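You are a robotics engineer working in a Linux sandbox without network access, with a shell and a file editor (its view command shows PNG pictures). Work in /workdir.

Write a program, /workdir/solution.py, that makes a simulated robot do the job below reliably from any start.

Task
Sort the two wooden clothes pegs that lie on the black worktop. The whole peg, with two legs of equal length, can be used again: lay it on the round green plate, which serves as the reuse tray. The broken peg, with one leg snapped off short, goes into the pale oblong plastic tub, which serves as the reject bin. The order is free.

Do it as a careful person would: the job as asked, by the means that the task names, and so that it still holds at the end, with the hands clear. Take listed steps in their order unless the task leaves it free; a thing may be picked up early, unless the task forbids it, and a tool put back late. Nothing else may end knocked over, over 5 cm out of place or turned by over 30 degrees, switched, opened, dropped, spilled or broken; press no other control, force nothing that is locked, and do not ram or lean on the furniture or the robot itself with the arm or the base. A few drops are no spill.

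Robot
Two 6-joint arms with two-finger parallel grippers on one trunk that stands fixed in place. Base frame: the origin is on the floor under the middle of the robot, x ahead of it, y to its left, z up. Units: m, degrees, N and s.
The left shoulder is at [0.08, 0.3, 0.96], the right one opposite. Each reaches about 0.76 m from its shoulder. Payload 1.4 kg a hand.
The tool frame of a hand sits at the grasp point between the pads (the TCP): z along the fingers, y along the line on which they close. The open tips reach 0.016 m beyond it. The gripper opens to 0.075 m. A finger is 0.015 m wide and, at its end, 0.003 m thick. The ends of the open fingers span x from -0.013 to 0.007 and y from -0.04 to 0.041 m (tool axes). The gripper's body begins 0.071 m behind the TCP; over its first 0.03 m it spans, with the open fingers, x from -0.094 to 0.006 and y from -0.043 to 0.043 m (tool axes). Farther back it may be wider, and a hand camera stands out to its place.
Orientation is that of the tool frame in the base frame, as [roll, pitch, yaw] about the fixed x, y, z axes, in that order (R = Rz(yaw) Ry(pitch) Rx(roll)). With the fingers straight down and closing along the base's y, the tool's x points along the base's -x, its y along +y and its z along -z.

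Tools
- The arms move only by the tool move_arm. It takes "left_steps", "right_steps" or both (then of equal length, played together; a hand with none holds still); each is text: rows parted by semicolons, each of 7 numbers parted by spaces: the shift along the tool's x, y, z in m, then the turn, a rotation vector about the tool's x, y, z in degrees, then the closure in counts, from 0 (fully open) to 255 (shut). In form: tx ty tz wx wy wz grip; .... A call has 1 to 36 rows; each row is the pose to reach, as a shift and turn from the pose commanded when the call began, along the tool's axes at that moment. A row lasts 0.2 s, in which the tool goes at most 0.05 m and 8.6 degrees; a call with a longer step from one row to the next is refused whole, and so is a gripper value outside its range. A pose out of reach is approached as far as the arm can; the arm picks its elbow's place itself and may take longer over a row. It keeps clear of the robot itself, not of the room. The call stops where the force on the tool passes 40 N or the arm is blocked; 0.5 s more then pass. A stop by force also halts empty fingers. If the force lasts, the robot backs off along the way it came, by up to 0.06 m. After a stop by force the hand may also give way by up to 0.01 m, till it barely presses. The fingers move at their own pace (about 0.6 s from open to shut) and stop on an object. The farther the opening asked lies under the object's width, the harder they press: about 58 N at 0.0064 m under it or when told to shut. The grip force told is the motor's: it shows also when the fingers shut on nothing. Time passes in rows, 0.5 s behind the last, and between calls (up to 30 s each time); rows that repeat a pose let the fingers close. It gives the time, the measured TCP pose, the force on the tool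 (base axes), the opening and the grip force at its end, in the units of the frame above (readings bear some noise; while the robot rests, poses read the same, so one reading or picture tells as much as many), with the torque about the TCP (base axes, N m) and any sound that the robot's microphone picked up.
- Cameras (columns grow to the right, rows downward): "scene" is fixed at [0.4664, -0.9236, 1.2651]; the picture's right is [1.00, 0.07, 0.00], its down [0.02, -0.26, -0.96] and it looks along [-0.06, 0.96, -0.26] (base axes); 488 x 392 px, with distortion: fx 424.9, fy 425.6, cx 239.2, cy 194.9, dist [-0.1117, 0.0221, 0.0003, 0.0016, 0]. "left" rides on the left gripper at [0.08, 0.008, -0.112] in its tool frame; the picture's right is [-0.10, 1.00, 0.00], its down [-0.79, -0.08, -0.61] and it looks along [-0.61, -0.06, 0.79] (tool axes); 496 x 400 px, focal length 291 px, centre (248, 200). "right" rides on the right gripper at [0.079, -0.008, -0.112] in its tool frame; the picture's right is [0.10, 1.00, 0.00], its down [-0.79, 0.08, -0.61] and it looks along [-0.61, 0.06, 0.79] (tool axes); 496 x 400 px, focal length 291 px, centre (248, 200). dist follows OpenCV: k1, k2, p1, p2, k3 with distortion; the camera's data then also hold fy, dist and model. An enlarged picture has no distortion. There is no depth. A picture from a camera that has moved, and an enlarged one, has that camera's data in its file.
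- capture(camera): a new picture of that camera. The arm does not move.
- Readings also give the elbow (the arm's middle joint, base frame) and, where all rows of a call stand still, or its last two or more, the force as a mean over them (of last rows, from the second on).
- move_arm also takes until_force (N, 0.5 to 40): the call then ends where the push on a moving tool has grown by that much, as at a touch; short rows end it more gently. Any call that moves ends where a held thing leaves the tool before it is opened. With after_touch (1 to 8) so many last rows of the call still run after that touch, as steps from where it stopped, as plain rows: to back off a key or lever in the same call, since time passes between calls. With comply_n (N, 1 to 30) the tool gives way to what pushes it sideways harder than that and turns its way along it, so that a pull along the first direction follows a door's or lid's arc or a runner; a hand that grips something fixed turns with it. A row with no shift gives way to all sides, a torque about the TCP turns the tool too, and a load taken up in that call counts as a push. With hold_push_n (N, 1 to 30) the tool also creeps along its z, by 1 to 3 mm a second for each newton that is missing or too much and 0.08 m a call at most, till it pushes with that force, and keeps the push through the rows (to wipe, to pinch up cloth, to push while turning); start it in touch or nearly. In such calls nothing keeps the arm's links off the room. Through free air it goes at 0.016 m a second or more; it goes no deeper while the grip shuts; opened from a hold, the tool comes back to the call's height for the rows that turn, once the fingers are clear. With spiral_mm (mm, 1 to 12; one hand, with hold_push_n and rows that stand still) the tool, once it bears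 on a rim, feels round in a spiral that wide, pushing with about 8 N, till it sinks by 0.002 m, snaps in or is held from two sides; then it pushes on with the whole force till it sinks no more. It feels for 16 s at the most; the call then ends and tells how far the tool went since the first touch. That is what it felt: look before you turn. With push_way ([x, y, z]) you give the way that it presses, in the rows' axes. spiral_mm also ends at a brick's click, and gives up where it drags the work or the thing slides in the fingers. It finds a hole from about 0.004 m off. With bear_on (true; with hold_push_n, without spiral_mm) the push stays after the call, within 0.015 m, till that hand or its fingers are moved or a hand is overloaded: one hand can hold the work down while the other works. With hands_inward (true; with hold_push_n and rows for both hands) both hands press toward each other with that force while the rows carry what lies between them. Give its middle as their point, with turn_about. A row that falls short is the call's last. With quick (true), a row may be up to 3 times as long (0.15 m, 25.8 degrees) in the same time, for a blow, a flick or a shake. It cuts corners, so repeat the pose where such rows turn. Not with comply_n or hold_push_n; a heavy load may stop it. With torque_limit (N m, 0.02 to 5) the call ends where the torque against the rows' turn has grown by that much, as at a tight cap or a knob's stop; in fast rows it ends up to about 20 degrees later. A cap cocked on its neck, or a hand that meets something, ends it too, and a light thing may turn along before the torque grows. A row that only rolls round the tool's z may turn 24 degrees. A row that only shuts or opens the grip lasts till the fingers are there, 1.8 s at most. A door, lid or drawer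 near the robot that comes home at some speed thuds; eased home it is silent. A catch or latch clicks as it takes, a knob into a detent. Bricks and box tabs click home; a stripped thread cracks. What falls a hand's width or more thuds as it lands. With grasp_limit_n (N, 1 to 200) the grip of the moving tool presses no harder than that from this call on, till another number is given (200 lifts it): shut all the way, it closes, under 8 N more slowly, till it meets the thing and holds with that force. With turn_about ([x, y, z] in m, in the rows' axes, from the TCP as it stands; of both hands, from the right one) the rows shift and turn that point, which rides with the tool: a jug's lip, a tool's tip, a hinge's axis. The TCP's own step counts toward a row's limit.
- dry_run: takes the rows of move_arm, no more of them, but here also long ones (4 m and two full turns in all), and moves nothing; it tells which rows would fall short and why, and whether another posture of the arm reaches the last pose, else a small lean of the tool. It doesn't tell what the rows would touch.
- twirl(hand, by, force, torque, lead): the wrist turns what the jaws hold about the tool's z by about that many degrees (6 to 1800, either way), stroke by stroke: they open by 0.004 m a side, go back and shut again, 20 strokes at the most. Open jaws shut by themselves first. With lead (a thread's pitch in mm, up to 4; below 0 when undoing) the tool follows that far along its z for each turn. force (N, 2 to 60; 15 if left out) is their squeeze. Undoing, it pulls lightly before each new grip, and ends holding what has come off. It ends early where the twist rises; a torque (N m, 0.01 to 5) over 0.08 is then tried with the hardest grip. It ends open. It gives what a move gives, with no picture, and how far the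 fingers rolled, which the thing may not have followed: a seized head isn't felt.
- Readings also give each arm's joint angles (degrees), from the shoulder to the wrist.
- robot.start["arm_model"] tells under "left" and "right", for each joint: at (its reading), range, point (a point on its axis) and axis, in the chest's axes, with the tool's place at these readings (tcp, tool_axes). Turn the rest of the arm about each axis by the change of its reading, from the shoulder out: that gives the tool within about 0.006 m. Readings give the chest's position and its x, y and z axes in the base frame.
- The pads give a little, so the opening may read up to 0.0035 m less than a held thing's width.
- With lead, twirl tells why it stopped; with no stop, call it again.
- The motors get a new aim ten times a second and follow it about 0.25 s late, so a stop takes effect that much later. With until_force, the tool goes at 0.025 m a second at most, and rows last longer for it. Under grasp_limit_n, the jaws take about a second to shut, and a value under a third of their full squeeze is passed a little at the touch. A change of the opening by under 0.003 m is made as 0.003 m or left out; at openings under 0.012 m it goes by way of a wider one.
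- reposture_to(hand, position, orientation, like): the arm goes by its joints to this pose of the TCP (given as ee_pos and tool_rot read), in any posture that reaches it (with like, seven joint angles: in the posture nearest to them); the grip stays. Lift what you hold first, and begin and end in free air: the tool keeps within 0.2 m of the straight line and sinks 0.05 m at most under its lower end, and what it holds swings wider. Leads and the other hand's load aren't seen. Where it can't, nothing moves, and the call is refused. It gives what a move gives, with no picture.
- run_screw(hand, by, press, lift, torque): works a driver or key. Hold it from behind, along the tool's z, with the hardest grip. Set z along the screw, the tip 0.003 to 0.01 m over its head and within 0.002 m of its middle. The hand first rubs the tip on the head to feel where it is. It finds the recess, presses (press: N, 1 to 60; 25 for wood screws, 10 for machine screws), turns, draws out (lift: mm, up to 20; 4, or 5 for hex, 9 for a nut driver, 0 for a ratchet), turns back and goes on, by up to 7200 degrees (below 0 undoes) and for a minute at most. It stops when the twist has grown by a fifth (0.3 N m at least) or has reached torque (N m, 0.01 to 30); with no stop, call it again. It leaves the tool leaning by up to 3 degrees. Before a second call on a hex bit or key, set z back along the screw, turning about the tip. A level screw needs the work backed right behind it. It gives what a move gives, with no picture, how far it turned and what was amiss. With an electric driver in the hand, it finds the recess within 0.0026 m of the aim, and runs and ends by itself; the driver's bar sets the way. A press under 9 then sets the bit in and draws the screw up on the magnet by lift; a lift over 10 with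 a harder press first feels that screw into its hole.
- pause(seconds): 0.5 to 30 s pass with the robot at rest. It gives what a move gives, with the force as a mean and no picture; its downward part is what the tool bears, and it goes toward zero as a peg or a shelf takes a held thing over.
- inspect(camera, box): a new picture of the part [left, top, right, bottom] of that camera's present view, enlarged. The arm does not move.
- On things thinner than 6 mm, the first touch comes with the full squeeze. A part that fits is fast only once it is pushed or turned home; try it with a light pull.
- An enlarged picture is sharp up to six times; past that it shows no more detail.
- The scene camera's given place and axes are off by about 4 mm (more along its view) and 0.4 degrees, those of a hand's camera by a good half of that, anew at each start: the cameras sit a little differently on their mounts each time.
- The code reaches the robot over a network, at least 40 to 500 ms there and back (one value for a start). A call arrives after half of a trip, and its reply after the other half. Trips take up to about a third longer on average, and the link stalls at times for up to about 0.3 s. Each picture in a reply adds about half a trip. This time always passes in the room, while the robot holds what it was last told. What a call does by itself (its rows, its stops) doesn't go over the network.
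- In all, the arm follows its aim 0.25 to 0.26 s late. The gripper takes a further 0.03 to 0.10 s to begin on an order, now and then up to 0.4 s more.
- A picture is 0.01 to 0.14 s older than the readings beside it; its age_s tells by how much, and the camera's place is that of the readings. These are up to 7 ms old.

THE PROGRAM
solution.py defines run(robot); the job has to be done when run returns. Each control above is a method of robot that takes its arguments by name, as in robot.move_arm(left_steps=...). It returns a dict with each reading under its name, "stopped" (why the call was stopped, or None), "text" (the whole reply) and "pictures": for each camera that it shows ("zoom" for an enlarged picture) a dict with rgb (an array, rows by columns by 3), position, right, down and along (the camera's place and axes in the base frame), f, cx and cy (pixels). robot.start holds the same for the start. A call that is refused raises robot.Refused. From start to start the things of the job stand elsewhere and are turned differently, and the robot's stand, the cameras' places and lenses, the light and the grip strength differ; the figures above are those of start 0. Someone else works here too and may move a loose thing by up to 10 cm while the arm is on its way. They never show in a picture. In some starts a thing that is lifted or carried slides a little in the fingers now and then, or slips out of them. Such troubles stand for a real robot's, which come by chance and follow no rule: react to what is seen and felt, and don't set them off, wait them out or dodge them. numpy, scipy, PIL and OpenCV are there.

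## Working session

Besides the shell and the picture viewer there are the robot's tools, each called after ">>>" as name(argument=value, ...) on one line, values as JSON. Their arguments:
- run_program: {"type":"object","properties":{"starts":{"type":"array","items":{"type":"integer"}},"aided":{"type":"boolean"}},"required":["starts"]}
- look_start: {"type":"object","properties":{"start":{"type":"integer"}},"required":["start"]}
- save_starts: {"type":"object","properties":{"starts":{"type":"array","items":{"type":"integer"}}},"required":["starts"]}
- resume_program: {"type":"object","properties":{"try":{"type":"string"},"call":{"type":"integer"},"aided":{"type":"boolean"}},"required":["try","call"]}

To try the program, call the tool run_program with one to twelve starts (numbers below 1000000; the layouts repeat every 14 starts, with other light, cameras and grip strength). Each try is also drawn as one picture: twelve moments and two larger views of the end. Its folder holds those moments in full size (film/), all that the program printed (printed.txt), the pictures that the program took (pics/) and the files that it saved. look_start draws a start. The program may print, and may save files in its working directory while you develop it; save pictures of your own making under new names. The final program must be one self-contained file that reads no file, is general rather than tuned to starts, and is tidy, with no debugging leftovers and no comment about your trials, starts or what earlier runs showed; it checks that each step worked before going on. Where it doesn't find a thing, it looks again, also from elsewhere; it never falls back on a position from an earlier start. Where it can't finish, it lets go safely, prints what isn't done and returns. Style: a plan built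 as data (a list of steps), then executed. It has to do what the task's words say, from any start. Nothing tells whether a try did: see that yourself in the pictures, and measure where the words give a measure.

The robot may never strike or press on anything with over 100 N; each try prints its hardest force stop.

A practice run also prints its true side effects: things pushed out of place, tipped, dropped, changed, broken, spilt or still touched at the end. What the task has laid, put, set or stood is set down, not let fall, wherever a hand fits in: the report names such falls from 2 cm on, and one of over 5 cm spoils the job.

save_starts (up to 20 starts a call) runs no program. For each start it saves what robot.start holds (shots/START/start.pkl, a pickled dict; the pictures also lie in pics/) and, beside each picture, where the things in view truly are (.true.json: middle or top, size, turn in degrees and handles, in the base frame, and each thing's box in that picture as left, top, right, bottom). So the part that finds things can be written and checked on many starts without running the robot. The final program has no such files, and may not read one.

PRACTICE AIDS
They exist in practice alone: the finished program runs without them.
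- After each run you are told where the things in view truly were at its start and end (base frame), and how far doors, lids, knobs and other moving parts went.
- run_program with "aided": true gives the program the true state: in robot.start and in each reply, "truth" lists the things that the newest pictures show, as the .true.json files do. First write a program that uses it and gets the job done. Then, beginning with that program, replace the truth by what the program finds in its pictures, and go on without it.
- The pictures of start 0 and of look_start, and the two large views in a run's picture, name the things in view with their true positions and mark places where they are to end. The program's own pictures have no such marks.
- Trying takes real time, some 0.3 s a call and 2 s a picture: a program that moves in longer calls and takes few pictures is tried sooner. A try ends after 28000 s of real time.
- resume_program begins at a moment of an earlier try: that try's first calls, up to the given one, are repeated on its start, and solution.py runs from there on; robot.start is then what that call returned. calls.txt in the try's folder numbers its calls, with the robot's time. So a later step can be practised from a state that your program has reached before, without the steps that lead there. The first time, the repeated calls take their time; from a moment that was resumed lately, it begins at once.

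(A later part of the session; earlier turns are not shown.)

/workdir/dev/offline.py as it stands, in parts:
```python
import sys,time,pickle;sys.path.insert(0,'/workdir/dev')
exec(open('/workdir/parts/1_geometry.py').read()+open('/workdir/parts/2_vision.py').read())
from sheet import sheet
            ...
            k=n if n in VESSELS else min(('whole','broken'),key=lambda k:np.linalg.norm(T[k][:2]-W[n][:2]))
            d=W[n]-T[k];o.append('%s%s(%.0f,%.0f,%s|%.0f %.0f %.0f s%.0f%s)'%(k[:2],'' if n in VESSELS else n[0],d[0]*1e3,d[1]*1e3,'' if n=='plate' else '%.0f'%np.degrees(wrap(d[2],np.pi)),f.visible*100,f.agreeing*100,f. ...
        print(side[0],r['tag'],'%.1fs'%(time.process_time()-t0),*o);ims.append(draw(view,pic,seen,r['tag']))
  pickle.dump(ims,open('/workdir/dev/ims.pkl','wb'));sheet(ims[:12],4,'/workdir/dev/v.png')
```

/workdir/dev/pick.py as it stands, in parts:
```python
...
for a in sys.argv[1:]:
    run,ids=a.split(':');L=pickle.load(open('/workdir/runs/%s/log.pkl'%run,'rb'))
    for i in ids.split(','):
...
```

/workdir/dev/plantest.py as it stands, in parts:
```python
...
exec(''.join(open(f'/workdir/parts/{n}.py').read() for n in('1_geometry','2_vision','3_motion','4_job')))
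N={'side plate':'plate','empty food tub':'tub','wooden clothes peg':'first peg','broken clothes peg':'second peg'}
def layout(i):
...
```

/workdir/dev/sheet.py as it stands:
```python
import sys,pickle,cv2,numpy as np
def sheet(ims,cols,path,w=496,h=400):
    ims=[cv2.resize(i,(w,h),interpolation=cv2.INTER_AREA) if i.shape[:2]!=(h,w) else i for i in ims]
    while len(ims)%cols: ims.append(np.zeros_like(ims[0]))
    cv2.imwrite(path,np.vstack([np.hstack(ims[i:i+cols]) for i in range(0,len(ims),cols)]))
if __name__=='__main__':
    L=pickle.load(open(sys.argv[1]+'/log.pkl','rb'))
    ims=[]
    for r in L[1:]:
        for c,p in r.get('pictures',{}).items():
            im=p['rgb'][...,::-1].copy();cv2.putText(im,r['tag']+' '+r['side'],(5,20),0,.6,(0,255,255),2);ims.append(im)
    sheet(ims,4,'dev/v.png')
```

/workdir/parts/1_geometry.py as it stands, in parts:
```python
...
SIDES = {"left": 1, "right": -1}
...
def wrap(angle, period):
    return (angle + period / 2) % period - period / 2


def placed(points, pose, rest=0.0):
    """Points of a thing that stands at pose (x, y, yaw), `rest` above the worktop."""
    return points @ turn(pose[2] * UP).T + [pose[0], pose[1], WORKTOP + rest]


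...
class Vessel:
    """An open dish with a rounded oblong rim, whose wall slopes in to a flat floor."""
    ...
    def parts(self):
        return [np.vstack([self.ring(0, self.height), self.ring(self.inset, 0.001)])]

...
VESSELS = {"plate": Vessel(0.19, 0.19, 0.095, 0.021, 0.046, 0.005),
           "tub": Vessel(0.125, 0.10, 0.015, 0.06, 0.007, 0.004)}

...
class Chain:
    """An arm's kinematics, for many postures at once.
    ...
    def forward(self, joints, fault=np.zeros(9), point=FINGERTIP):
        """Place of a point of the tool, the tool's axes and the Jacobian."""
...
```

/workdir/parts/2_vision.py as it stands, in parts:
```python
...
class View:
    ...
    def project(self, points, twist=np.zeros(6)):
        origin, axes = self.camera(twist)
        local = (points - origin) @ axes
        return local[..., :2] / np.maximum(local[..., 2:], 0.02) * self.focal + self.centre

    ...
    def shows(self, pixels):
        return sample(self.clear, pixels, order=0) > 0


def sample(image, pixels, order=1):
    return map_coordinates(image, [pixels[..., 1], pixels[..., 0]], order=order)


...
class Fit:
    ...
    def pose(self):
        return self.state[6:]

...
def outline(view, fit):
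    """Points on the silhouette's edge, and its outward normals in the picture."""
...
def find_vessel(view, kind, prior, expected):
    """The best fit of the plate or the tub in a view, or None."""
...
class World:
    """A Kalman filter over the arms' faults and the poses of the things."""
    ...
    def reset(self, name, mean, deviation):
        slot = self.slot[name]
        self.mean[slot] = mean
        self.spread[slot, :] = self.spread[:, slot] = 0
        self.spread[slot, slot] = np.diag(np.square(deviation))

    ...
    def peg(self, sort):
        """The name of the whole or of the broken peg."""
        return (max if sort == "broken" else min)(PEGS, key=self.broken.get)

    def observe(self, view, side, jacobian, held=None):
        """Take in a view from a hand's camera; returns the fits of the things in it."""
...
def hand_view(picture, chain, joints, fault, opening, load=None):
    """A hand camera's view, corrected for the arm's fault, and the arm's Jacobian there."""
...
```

View /workdir/dev/v.png

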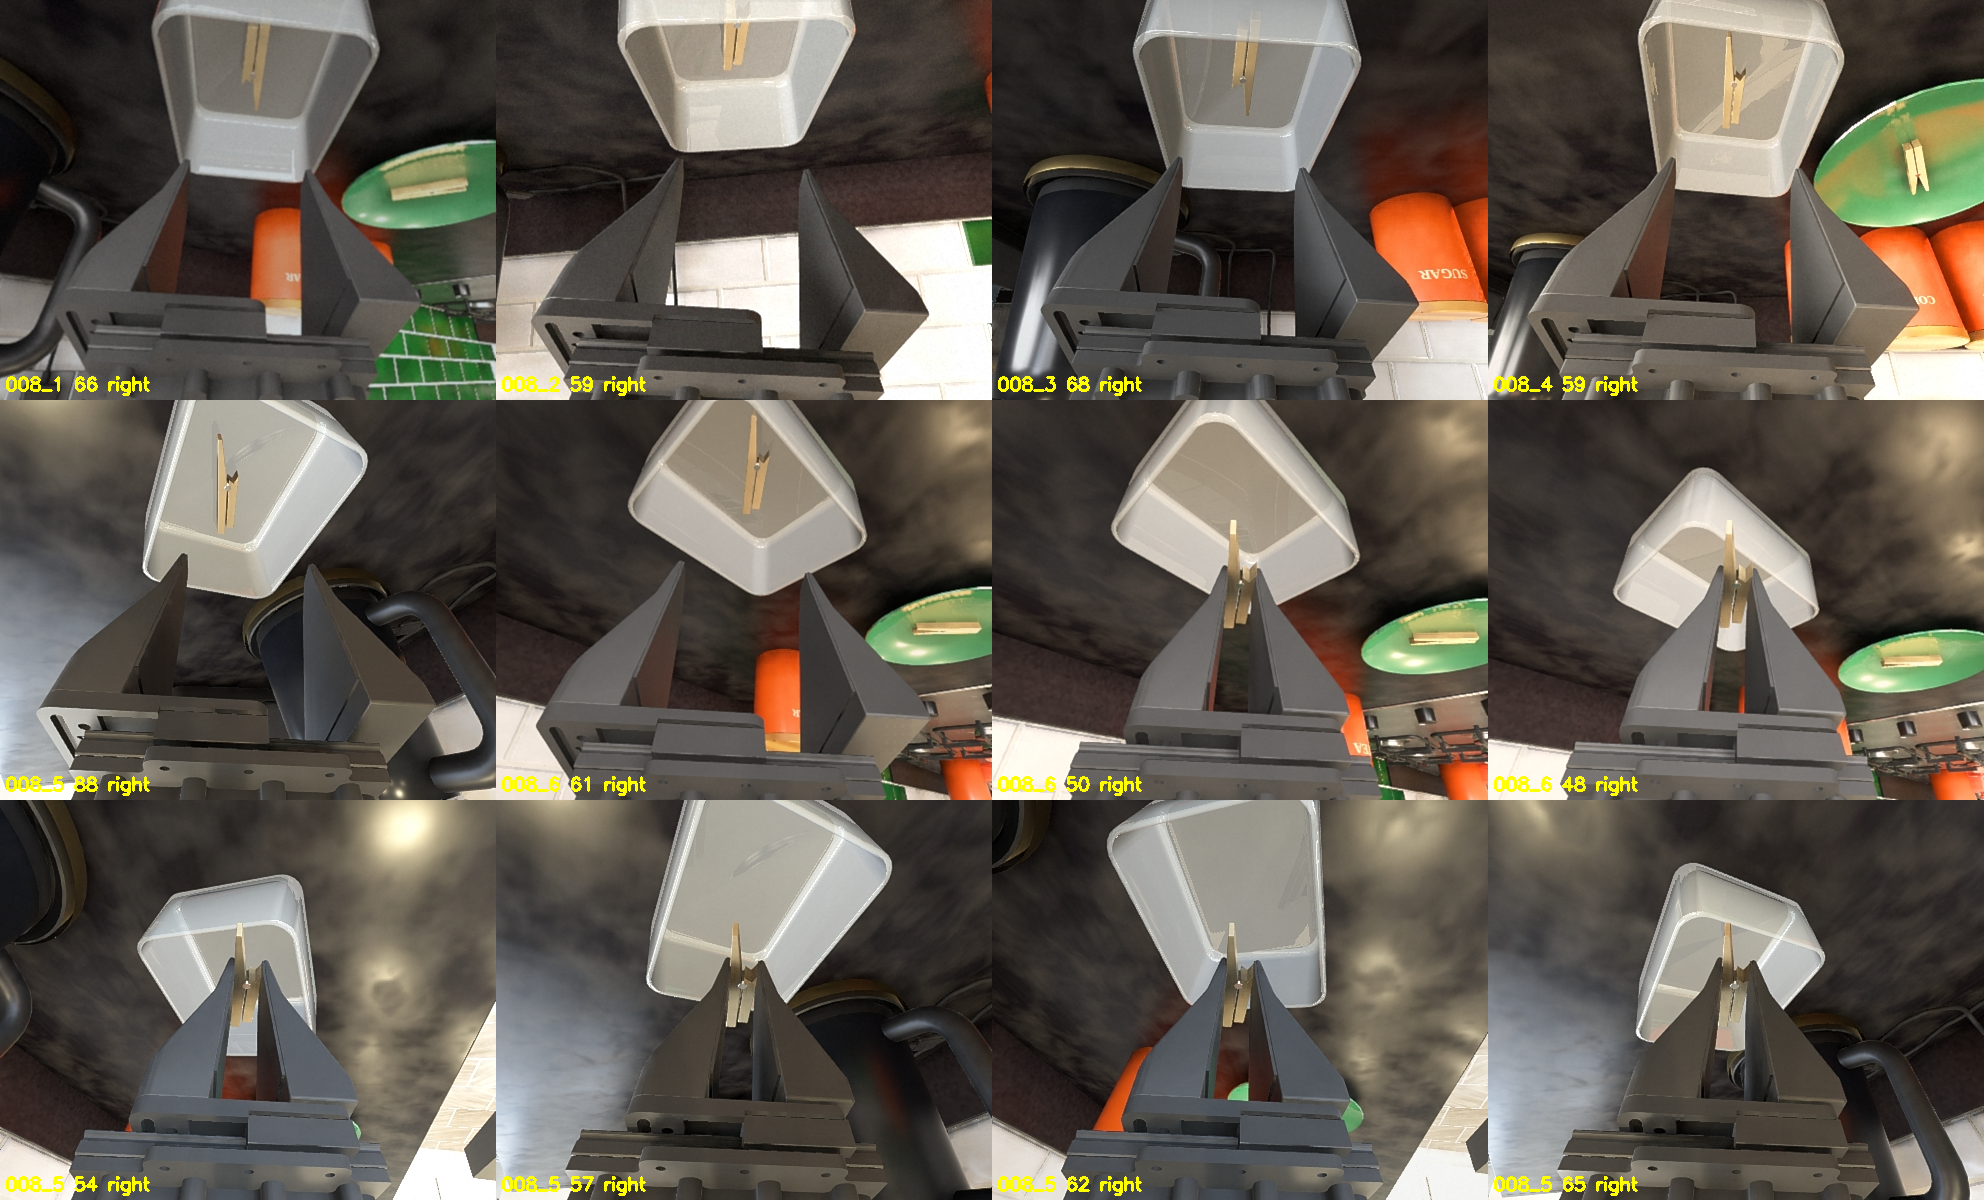

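```bash
cd /workdir && cat > dev/replay.py <<'E'
import sys,time,pickle,glob,os;sys.path.insert(0,'/workdir/dev')
os.environ['OMP_NUM_THREADS']='1';os.environ['OPENBLAS_NUM_THREADS']='1'
exec(open('/workdir/parts/1_geometry.py').read()+open('/workdir/parts/2_vision.py').read())
cv2.setNumThreads(1)
from sheet import sheet
NAMES={'side plate':'plate','empty food tub':'tub','wooden clothes peg':'whole','broken clothes peg':'broken'}
def draw(view,pic,seen,label):
    im=pic['rgb'][...,::-1].copy()
    for n,f in seen.items():
        for q in view.project(outline(view,f)[0],f.state[:6]): cv2.circle(im,(int(q[0]+.5),int(q[1]+.5)),1,(255,0,255),-1)
    cv2.putText(im,label,(5,390),0,.6,(0,255,255),2);return im
def replay(run,upto=10**9):
    L=pickle.load(open('/workdir/runs/'+run+'/log.pkl','rb'));ch={s:Chain(L[0],s) for s in SIDES};W=World(ch);T={};out=[];lastheld=None
    for i,r in enumerate(L[:upto+1]):
        for t in r.get('truth',[]):
            if t['name'] in NAMES and 'centre' in t: T[NAMES[t['name']]]=np.r_[t['centre'][:2],np.radians(t['yaw']),t['centre'][2]]
        if 'joints' not in r: continue
        side=r['side'];pic=r['pictures'][side];t0=time.process_time()
        held=None
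        if r['held']:
            tip=ch[side].forward(r['joints'],W[side])[0]
            held=lastheld or W.peg('whole' if 'whole' in T and np.linalg.norm(T['whole'][:2]-tip[:2])<.03 else 'broken')
            W.reset(held,np.r_[tip[:2],0],World.UNKNOWN)
        lastheld=held
        view,J=hand_view(pic,ch[side],r['joints'],W[side],r['opening'],r['load'])
        seen=W.observe(view,side,J,held);o=[];rec={}
        for n,f in seen.items():
            k=n if n in VESSELS else min([k for k in ('whole','broken') if k in T] or [None],key=lambda k:np.linalg.norm(T[k][:2]-W[n][:2]) if k else 0)
            d=W[n]-T[k][:3] if k in T else W[n]
            rec[n]=(k,d,f.visible,f.agreeing,f.match,f.strain,f.broken)
            o.append('%s%s(%.0f,%.0f,%s|%.0f %.0f %.0f s%.0f%s)'%((k or 'pe')[:2],'' if n in VESSELS else n[0],d[0]*1e3,d[1]*1e3,'' if n=='plate' else '%.0f'%np.degrees(wrap(d[2],np.pi)),f.visible*100,f.agreeing*100,f.match*100,f.strain,'' if n in VESSELS else ' b%.2f'%f.broken))
        out.append(dict(run=run,i=i,text='%3d %s%s %.1fs '%(i,side[0],'H' if held else ' ',time.process_time()-t0)+' '.join(o),im=draw(view,pic,seen,run.replace('start','')+' %d'%i),rec=rec,T=dict(T),tip=view.pivot,held=held))
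    return out
def job(a):
    run,_,n=a.partition(':');return replay(run,int(n or 10**9))
if __name__=='__main__':
    from multiprocessing import Pool
    q='-q' in sys.argv;A=[a for a in sys.argv[1:] if a!='-q']
    R=Pool(min(len(A),os.cpu_count())).map(job,A,1);pickle.dump(R,open('/workdir/dev/ims.pkl','wb'))
    if not q:
      for o in R:
        print(o[0]['run'])
        for x in o: print(x['text'])
E
cat > dev/show.py <<'E'
import sys,pickle;sys.path.insert(0,'/workdir/dev')
from sheet import sheet
R={(x['run'],x['i']):x for o in pickle.load(open('/workdir/dev/ims.pkl','rb')) for x in o}
ims=[R[a.split(':')[0],int(i)]['im'] for a in sys.argv[1:] for i in a.split(':')[1].split(',')]
sheet(ims,min(4,len(ims)),'/workdir/dev/v.png')
E
nproc; python - <<'E'
import pickle,glob
for d in sorted(glob.glob('runs/00[78]*')):
    L=pickle.load(open(d+'/log.pkl','rb'));S={}
    for r in L[:12]:
        for t in r.get('truth',[]):
            if 'size' in t and ('tub' in t['name'] or 'peg' in t['name'] or 'plate' in t['name']): S[t['name'][:7]]=t['size']
    print(d,S)
E
python dev/replay.py 008_start5:88 008_start6:61 && python dev/show.py 008_start5:54,57,59,62,65,73 008_start6:48,50
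```

```text
2
runs/007_start0 {'wooden ': [0.072, 0.013, 0.009], 'side pl': [0.19, 0.19, 0.022], 'broken ': [0.072, 0.014, 0.009], 'empty f': [0.125, 0.1, 0.06]}
runs/008_start1 {'wooden ': [0.072, 0.013, 0.009], 'side pl': [0.19, 0.19, 0.022], 'broken ': [0.072, 0.014, 0.009], 'empty f': [0.125, 0.1, 0.06]}
runs/008_start2 {'wooden ': [0.072, 0.013, 0.009], 'side pl': [0.19, 0.19, 0.022], 'broken ': [0.072, 0.014, 0.009], 'empty f': [0.125, 0.1, 0.06]}
runs/008_start3 {'wooden ': [0.072, 0.013, 0.009], 'side pl': [0.19, 0.19, 0.022], 'broken ': [0.072, 0.014, 0.009], 'empty f': [0.125, 0.1, 0.06]}
runs/008_start4 {'wooden ': [0.072, 0.013, 0.009], 'side pl': [0.19, 0.19, 0.022], 'broken ': [0.072, 0.014, 0.009], 'empty f': [0.125, 0.1, 0.06]}
runs/008_start5 {'wooden ': [0.072, 0.013, 0.009], 'side pl': [0.19, 0.19, 0.022], 'broken ': [0.072, 0.014, 0.009], 'empty f': [0.125, 0.1, 0.06]}
runs/008_start6 {'wooden ': [0.072, 0.013, 0.009], 'side pl': [0.19, 0.19, 0.022], 'broken ': [0.072, 0.014, 0.009], 'empty f': [0.125, 0.1, 0.06]}
008_start5
  2 l  0.5s pl(-8,-8,|74 100 96 s1) tu(-27,2,-4|100 90 93 s3) whf(3,-5,-3|100 100 93 s1 b-0.08) brs(-19,-0,-2|100 96 93 s0 b0.05)
  4 l  0.8s pl(-7,-1,|100 100 95 s3) whf(1,-3,-1|100 98 94 s0 b-0.07)
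  6 r  0.6s pl(-5,-2,|89 100 97 s2) tu(-8,8,-0|100 79 91 s1) whf(1,-0,-0|100 98 96 s0 b-0.05) brs(-2,5,0|100 100 95 s0 b0.11)
  8 r  0.7s pl(-6,-3,|79 100 96 s0) tu(-8,4,0|82 84 92 s0) brs(-2,5,0|100 100 94 s0 b0.07)
 10 l  0.4s pl(-6,-3,|53 100 97 s0) whf(1,-3,-1|100 98 94 s1 b-0.28)
 13 l  0.3s pl(-7,-1,|39 100 97 s0) whf(1,-3,-1|100 100 93 s1 b-0.40)
 20 lH 0.3s pl(-4,-1,|80 99 96 s3) tu(-6,4,0|59 85 90 s1)
 22 lH 0.3s pl(-3,-2,|51 100 97 s0) tu(3,-14,-1|49 84 92 s0)
 28 lH 0.3s pl(-2,-2,|59 100 95 s0) tu(6,-16,-1|34 81 92 s0)
 32 l  0.4s pl(-2,-3,|49 100 95 s0) tu(4,-8,0|53 85 91 s1) whf(-1,-4,1|100 97 89 s0 b-0.19)
 35 r  0.4s tu(-1,13,1|52 85 94 s1) brs(4,7,1|100 94 90 s0 b0.56)
 38 r  0.4s tu(-1,13,1|38 91 93 s1)
 41 r  0.5s pl(-3,-1,|79 100 95 s0) tu(-0,7,1|81 82 92 s0) brs(6,7,1|100 100 94 s0 b0.08) whf(1,1,1|100 59 78 s0 b-0.00)
 43 r  0.5s tu(4,8,1|47 93 84 s0) brs(5,7,1|100 97 90 s0 b0.51)
 46 r  0.4s tu(2,9,0|27 83 94 s0) brs(7,6,0|100 92 87 s0 b0.73)
 54 rH 0.2s tu(2,-8,-1|71 77 94 s10)
 57 rH 0.3s tu(1,8,1|64 74 92 s4)
 59 rH 0.2s tu(0,11,0|72 62 90 s2)
 62 rH 0.2s tu(7,-2,-0|62 91 96 s1)
 65 rH 0.3s 
 67 l  0.5s pl(-3,1,|100 100 95 s1) whf(8,-7,2|100 86 82 s0 b0.01)
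 69 l  0.5s pl(0,0,|76 100 96 s0) tu(3,1,-1|100 80 91 s2)
 73 rH 0.2s tu(1,-2,-1|70 78 94 s3)
 75 rH 0.2s tu(3,-3,-1|76 72 91 s0)
 84 rH 0.3s tu(4,-5,-0|71 67 51 s2)
 88 r  0.3s tu(3,7,1|70 81 88 s0)
008_start6
  2 l  0.6s pl(-9,-6,|86 100 95 s0) tu(-26,-2,-4|100 84 91 s2) whf(3,-3,-3|100 100 96 s1 b-0.11) brs(-20,-1,-3|100 98 90 s0 b0.08)
  4 l  0.4s pl(-5,1,|82 100 94 s1) whf(0,-1,-1|100 97 95 s0 b-0.10)
  6 r  0.6s pl(-2,-3,|88 100 97 s3) tu(-5,3,-1|100 87 89 s1) brs(1,2,-0|100 99 95 s0 b0.14) whf(1,-2,-0|100 99 93 s0 b-0.03)
  8 r  0.6s pl(-4,-9,|78 100 96 s0) tu(-7,-4,-1|74 87 91 s1) brs(-1,-3,-1|100 100 95 s0 b0.09)
 10 l  0.2s pl(-2,-8,|57 100 75 s1) whf(2,-10,-1|100 100 90 s1 b-0.18)
 13 l  0.3s pl(-2,-8,|39 86 77 s1) whf(1,-10,-1|100 100 88 s0 b-0.21)
 20 lH 0.4s pl(0,-6,|79 100 96 s1) tu(-7,-6,-1|37 94 94 s0) brs(3,-28,-0|87 72 74 s0 b0.12)
 22 lH 0.4s pl(-0,-4,|52 100 97 s0) tu(-5,-9,-1|62 75 83 s0)
 28 lH 0.3s pl(1,-3,|57 100 94 s0) tu(-5,-11,-1|42 92 90 s0)
 32 l  0.5s pl(1,-5,|51 100 94 s0) tu(-5,-8,-1|48 79 88 s1) whf(2,-5,-1|100 98 89 s0 b-0.18)
 35 r  0.3s tu(-5,-7,-0|48 91 91 s0) brs(1,-6,-1|100 96 90 s0 b0.72)
 37 r  0.3s tu(-6,-3,-0|49 86 93 s0) brs(1,-6,-1|100 97 88 s0 b0.58)
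 40 r  0.4s tu(-6,-3,-1|32 90 91 s0) brs(1,-7,-1|100 97 86 s0 b0.83)
 48 rH 0.5s pl(1,-7,|83 100 90 s0) tu(-8,-7,-1|76 56 91 s3) whf(2,2,-2|100 62 76 s0 b-0.00)
 50 rH 0.4s pl(1,-8,|63 100 92 s1) tu(-9,-6,-1|69 63 92 s10) whf(2,-0,-3|100 82 80 s0 b-0.00)
 57 rH 0.3s tu(-9,-6,-1|76 71 87 s1)
 61 r  0.4s pl(1,-9,|49 100 92 s0) tu(-9,-5,-1|70 57 92 s7) whf(2,-2,-3|100 94 87 s0 b-0.06)
```

View /workdir/dev/v.png

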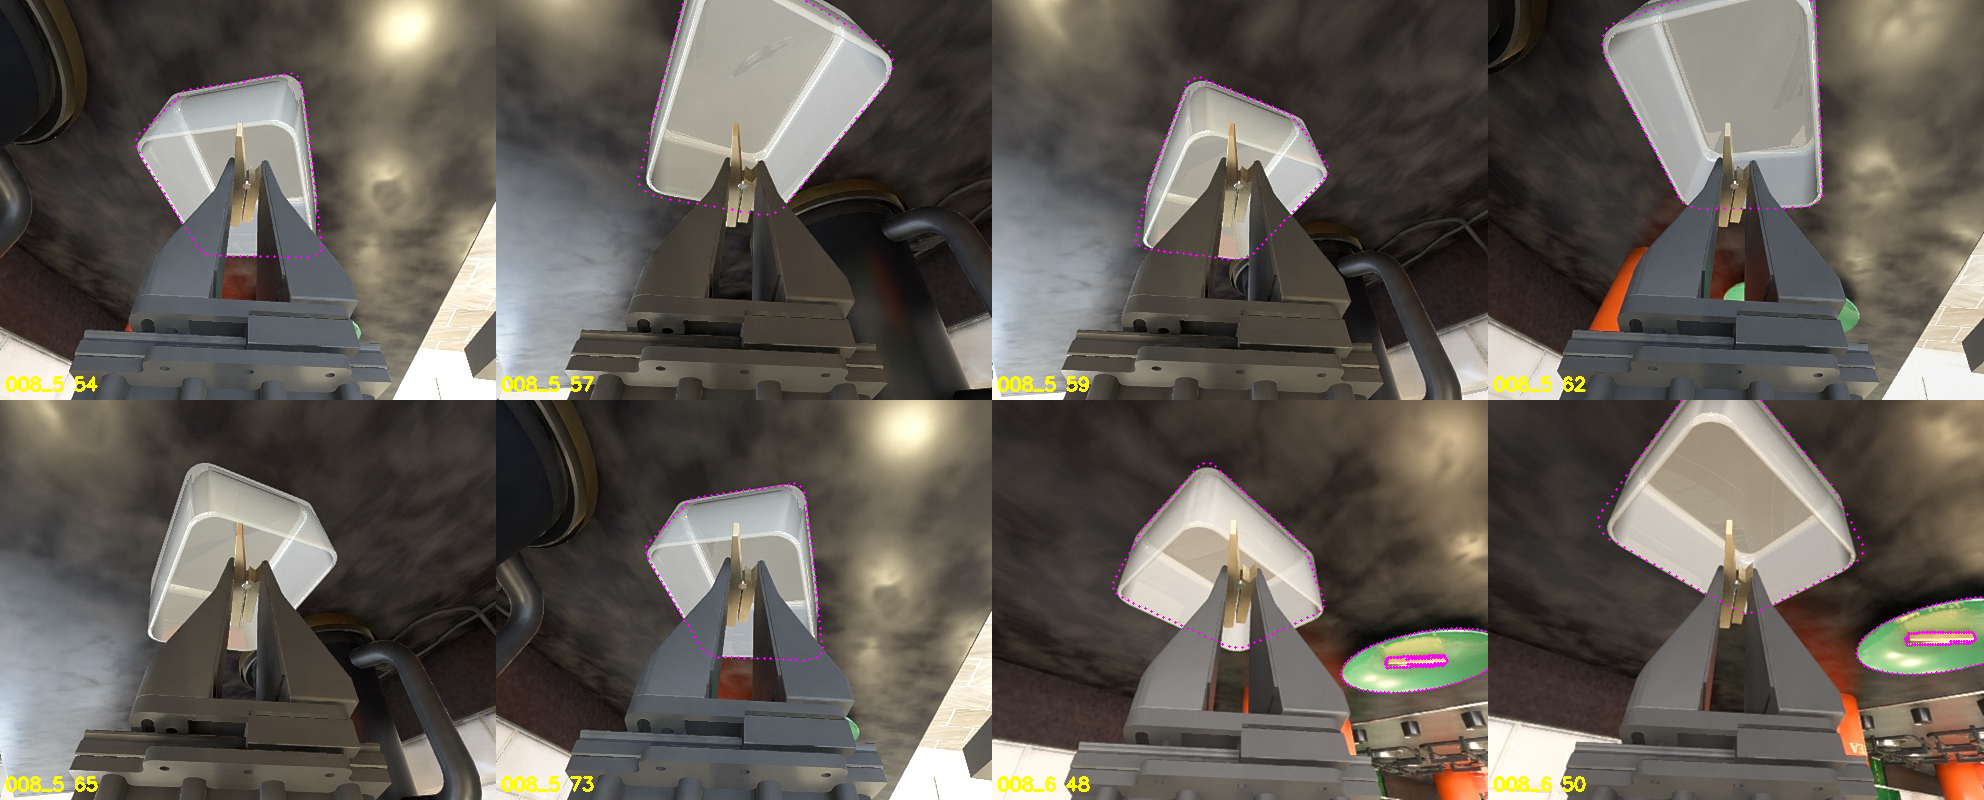

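```bash
cd /workdir && python - <<'E'
import pickle,cv2,numpy as np,sys
sys.path.insert(0,'dev')
from sheet import sheet
ims=[]
for run,i,box in [('008_start5',54,(120,60,340,270)),('008_start5',65,(130,50,350,260)),('008_start5',84,(0,0,496,400)),('008_start6',48,(110,50,340,260)),('008_start1',53,(120,50,350,260)),('008_start2',46,(120,50,350,260))]:
    L=pickle.load(open('runs/%s/log.pkl'%run,'rb'))
    im=L[i]['pictures']['right']['rgb'][box[1]:box[3],box[0]:box[2],::-1]
    ims.append(cv2.resize(im,(600,550),interpolation=cv2.INTER_CUBIC))
sheet(ims,3,'dev/v.png',600,550)
E
```

```text
(no output)
```

View /workdir/dev/v.png

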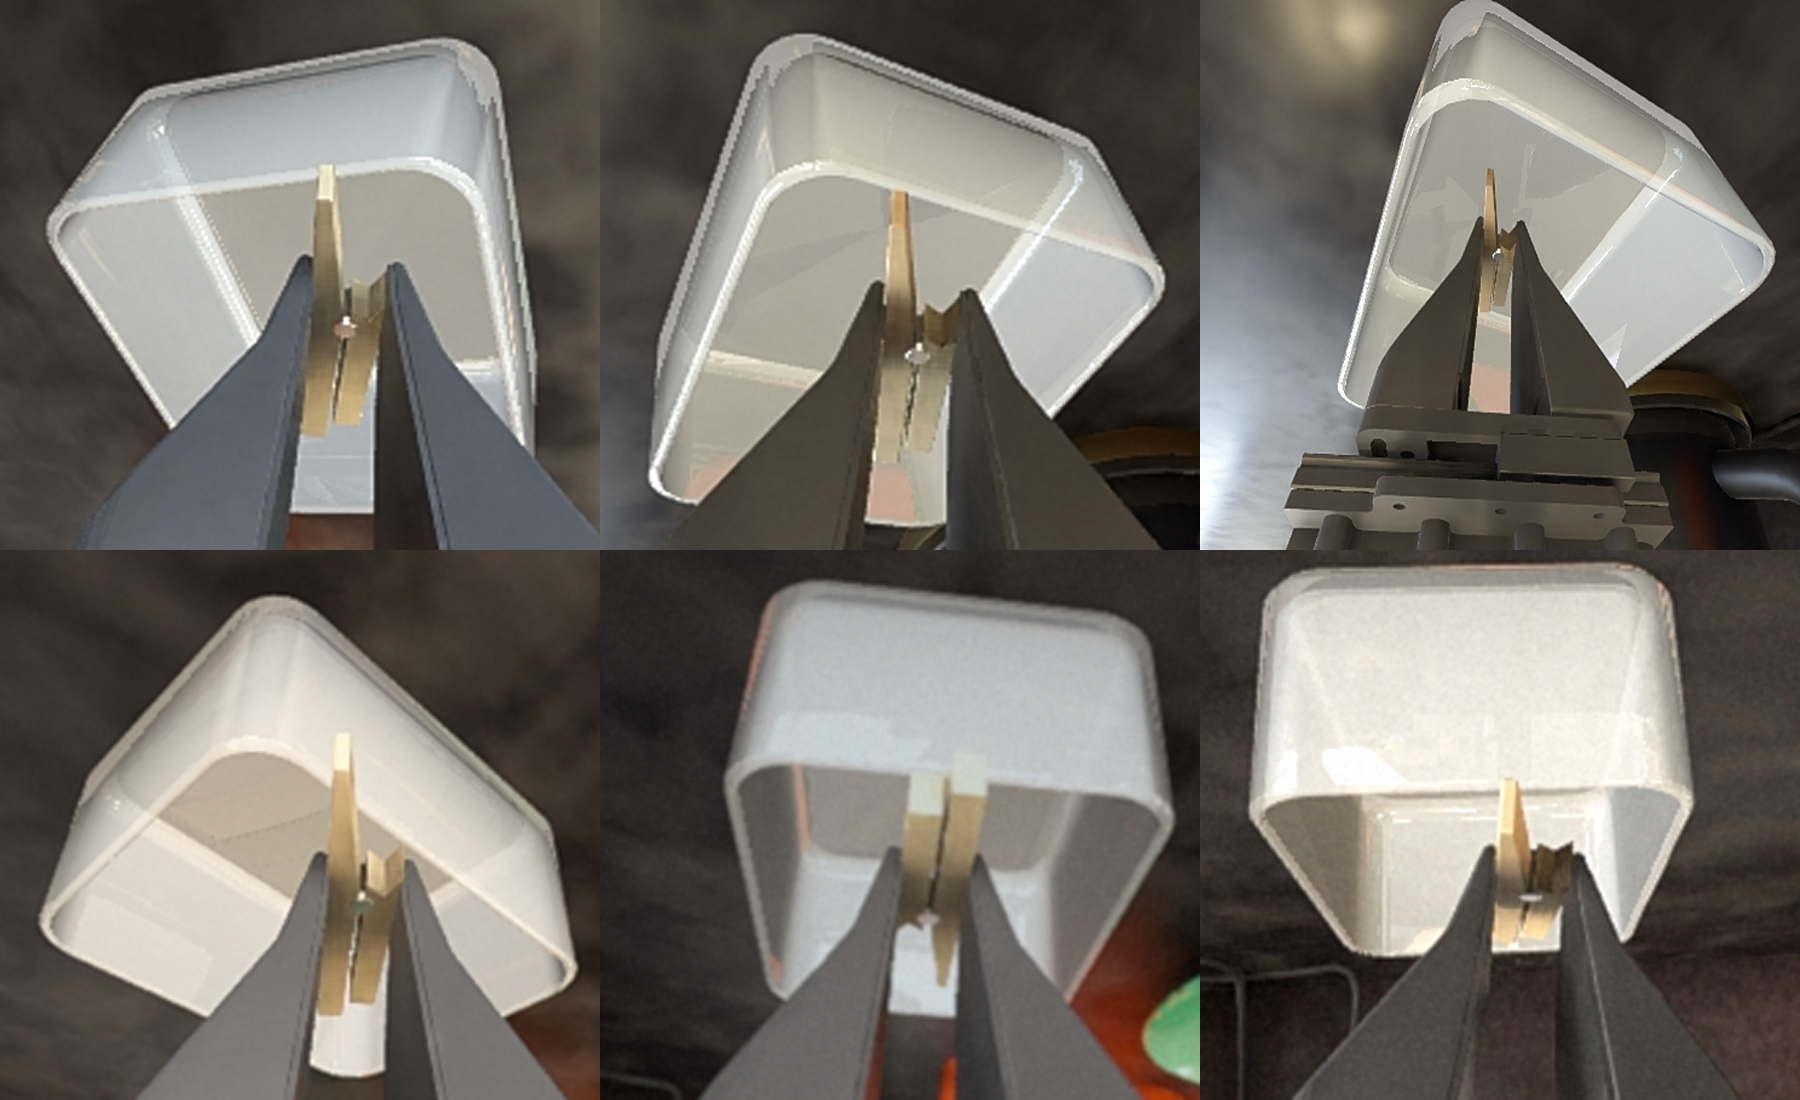

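```bash
cd /workdir && export OMP_NUM_THREADS=1 OPENBLAS_NUM_THREADS=1 && cat > dev/tubshape.py <<'E'
import sys;sys.path.insert(0,'/workdir/dev')
from replay import *
from scipy.optimize import least_squares
from scipy.sparse import lil_matrix
V=[]
for run,upto in [('007_start0',65),('008_start1',66),('008_start2',59),('008_start3',68),('008_start4',59),('008_start5',88),('008_start6',61)]:
    L=pickle.load(open('/workdir/runs/'+run+'/log.pkl','rb'));ch={s:Chain(L[0],s) for s in SIDES};T={}
    # final fault
    looks=[r for r in L[:upto+1] if 'joints' in r];Wf=pickle.loads(looks[-1]['world'])
    for r in L[:upto+1]:
        for t in r.get('truth',[]):
            if t['name'] in NAMES and 'centre' in t: T[NAMES[t['name']]]=np.r_[t['centre'][:2],np.radians(t['yaw'])]
        if 'joints' not in r or 'tub' not in T: continue
        side=r['side'];view,J=hand_view(r['pictures'][side],ch[side],r['joints'],Wf['mean'][Wf['slot'][side]],r['opening'],r['load'])
        prior=(np.zeros(6),np.diag(1/np.r_[.008,.008,.003,.012,.012,.012]**2))
        f=find_vessel(view,'tub',prior,T['tub'])
        if not f or f.visible<.55 or abs(wrap(f.pose[2]-T['tub'][2],np.pi))>.15: continue
        p,n=outline(view,f);px=view.project(p,f.state[:6]);st=np.linspace(-7,7,71);ln=px[:,None]+st[:,None]*n[:,None];im=view.channels['tub']
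        dr=sample(im,ln-.8*n[:,None])-sample(im,ln+.8*n[:,None]);dr*=view.shows(ln+2*n[:,None])&view.shows(ln-2*n[:,None]);b=dr.argmax(1);ok=(dr.max(1)>1)&view.shows(px+5*n)&view.shows(px-5*n)
        view.rgb=view.channels=view.light=None
        V.append((view,f.state.copy(),ln[np.arange(len(b)),b][ok]))
pickle.dump(V,open('/workdir/dev/tubV.pkl','wb'));print(len(V))
def ring(l,w,c,h):
    return Vessel(l,w,c,h,0,0).ring(0,h)
def dist(view,state,pts,shape):
    P=view.project(placed(np.vstack([ring(*shape[:4]),ring(*shape[4:])]),state[6:]),state[:6])
    h=P[cv2.convexHull(np.float32(P),returnPoints=False).ravel()];s=np.roll(h,-1,0)-h;l=np.linalg.norm(s,axis=1);k=l>1e-3;n=(s[:,::-1]*[1,-1])[k]/l[k,None]
    return (pts@n.T-(h[k]*n).sum(1)).max(1)
s0=np.array([.125,.1,.015,.06,.111,.086,.008,.001])
def res(x):
    o=[(x[:8]-s0)/[.01,.01,.03,.002,.02,.02,.02,.002]]
    for i,(v,st,pts) in enumerate(V):
        s=x[8+9*i:17+9*i];o+=[dist(v,s,pts,x[:8]),s[:6]/np.r_[.008,.008,.002,.008,.008,.008]*2,(s[6:]-st[6:])/[.01,.01,.05]]
    return np.concatenate(o)
x0=np.r_[s0,np.concatenate([v[1] for v in V])];S=lil_matrix((len(res(x0)),len(x0)));S[:,:8]=1;r=8
for i,v in enumerate(V): S[r:r+len(v[2])+9,8+9*i:17+9*i]=1;r+=len(v[2])+9
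o=least_squares(res,x0,jac_sparsity=S,loss='soft_l1',x_scale=.002,diff_step=None,max_nfev=40)
print(np.round(o.x[:8]*1000,1),np.median(abs(res(x0))),np.median(abs(o.fun)),np.percentile(abs(o.fun),[90,97]))
print('mean z twist',o.x[8:].reshape(-1,9)[:,2].mean())
E
time python dev/tubshape.py
```

```text
68
[123.6  98.6  14.   60.1 122.   98.1  13.6   5.2] 0.39999999920514995 0.1994294886708019 [0.77804748 2.43509267]
mean z twist -4.230796066912394e-05
real	0m34.415s
user	0m33.941s
sys	0m0.259s
```

```bash
cd /workdir && export OMP_NUM_THREADS=1 OPENBLAS_NUM_THREADS=1 && python - <<'E'
import re
p='parts/1_geometry.py';s=open(p).read()
s=s.replace("self.ring(self.inset, 0.001)","self.ring(self.inset, self.floor)").replace("Vessel(0.125, 0.10, 0.015, 0.06, 0.007, 0.004)","Vessel(0.124, 0.099, 0.014, 0.06, 0.001, 0.005)")
open(p,'w').write(s)
E
time python dev/replay.py -q 007_start0 008_start1 008_start2 008_start3 008_start4 008_start5:200 008_start6
cat > dev/stats.py <<'E'
import pickle,numpy as np
R=pickle.load(open('/workdir/dev/ims.pkl','rb'))
good={};bad=[]
for o in R:
  for x in o:
    for n,(k,d,vis,ag,ma,st,br) in x['rec'].items():
        if k not in x['T']: continue
        wrong=np.linalg.norm(d[:2])>.04 or (n!='plate' and abs((d[2]+np.pi/2)%np.pi-np.pi/2)>.25)
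        if wrong: bad.append('%s %d %s d(%.0f,%.0f,%.0f) v%.0f a%.0f m%.0f s%.0f'%(x['run'],x['i'],n,d[0]*1e3,d[1]*1e3,np.degrees((d[2]+np.pi/2)%np.pi-np.pi/2),vis*100,ag*100,ma*100,st))
        else: good.setdefault(k+('' if k in('plate','tub') or x['T'][k][3]<.917 else '_in'),[]).append((np.linalg.norm(d[:2])*1e3,vis*100,ag*100,ma*100,st,br*100))
for k,v in good.items():
    print(k,len(v),'err/vis/agree/match/strain/broken pct 0,5,50,95,100:',*[np.round(np.percentile(c,[0,5,50,95,100])).astype(int) for c in np.array(v).T])
print(len(bad));print('\n'.join(bad[:45]))
E
python dev/stats.py
```

```text
plate 274 err/vis/agree/match/strain/broken pct 0,5,50,95,100: [ 0  1  5 11 21] [ 20  34  74 100 100] [ 65  89 100 100 100] [63 83 95 97 98] [0 0 0 2 9] [0 0 0 0 0]
tub 289 err/vis/agree/match/strain/broken pct 0,5,50,95,100: [ 1  3  6 10 26] [ 17  29  77 100 100] [ 77  94 100 100 100] [74 89 93 96 98] [0 0 0 2 5] [0 0 0 0 0]
whole 39 err/vis/agree/match/strain/broken pct 0,5,50,95,100: [ 1  1  6 11 12] [ 70  94 100 100 100] [ 57  60  98 100 100] [81 83 92 95 96] [0 0 1 1 2] [-40 -34 -10  -3  -2]
broken 37 err/vis/agree/match/strain/broken pct 0,5,50,95,100: [ 1  2  4 19 30] [ 88  99 100 100 100] [ 63  71  97 100 100] [74 82 92 95 95] [0 0 0 1 2] [ 3  4 11 77 91]
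whole_in 152 err/vis/agree/match/strain/broken pct 0,5,50,95,100: [ 0  1  4 12 19] [ 87  92 100 100 100] [ 56  59  69 100 100] [75 78 86 92 94] [0 0 0 0 0] [-23  -9  -2   2  46]
broken_in 1 err/vis/agree/match/strain/broken pct 0,5,50,95,100: [1 1 1 1 1] [100 100 100 100 100] [88 88 88 88 88] [80 80 80 80 80] [0 0 0 0 0] [55 55 55 55 55]
12
007_start0 2 second peg d(158,-197,-86) v98 a71 m82 s0
008_start1 16 tub d(-6,-24,89) v76 a91 m82 s0
008_start1 19 tub d(-8,-23,84) v69 a90 m88 s0
008_start1 28 tub d(16,-5,89) v61 a98 m88 s0
008_start1 34 tub d(19,-8,89) v54 a90 m86 s0
008_start1 38 tub d(22,-13,89) v66 a97 m91 s4
008_start3 18 tub d(1,-13,87) v36 a100 m93 s0
008_start3 30 tub d(-6,-5,82) v89 a78 m76 s0
008_start3 32 tub d(-9,-1,78) v100 a71 m76 s1
008_start3 38 tub d(-10,0,79) v94 a64 m79 s0
008_start3 42 tub d(-13,-8,88) v66 a80 m77 s0
008_start4 2 second peg d(55,-146,55) v100 a85 m79 s0
real	1m22.696s
user	2m36.309s
sys	0m1.258s
```

```bash
cd /workdir && python dev/show.py 008_start1:16,28,34,38 008_start3:18,30,38,42 007_start0:2 008_start4:2 008_start6:20 008_start1:55
```

```text
(no output)
```

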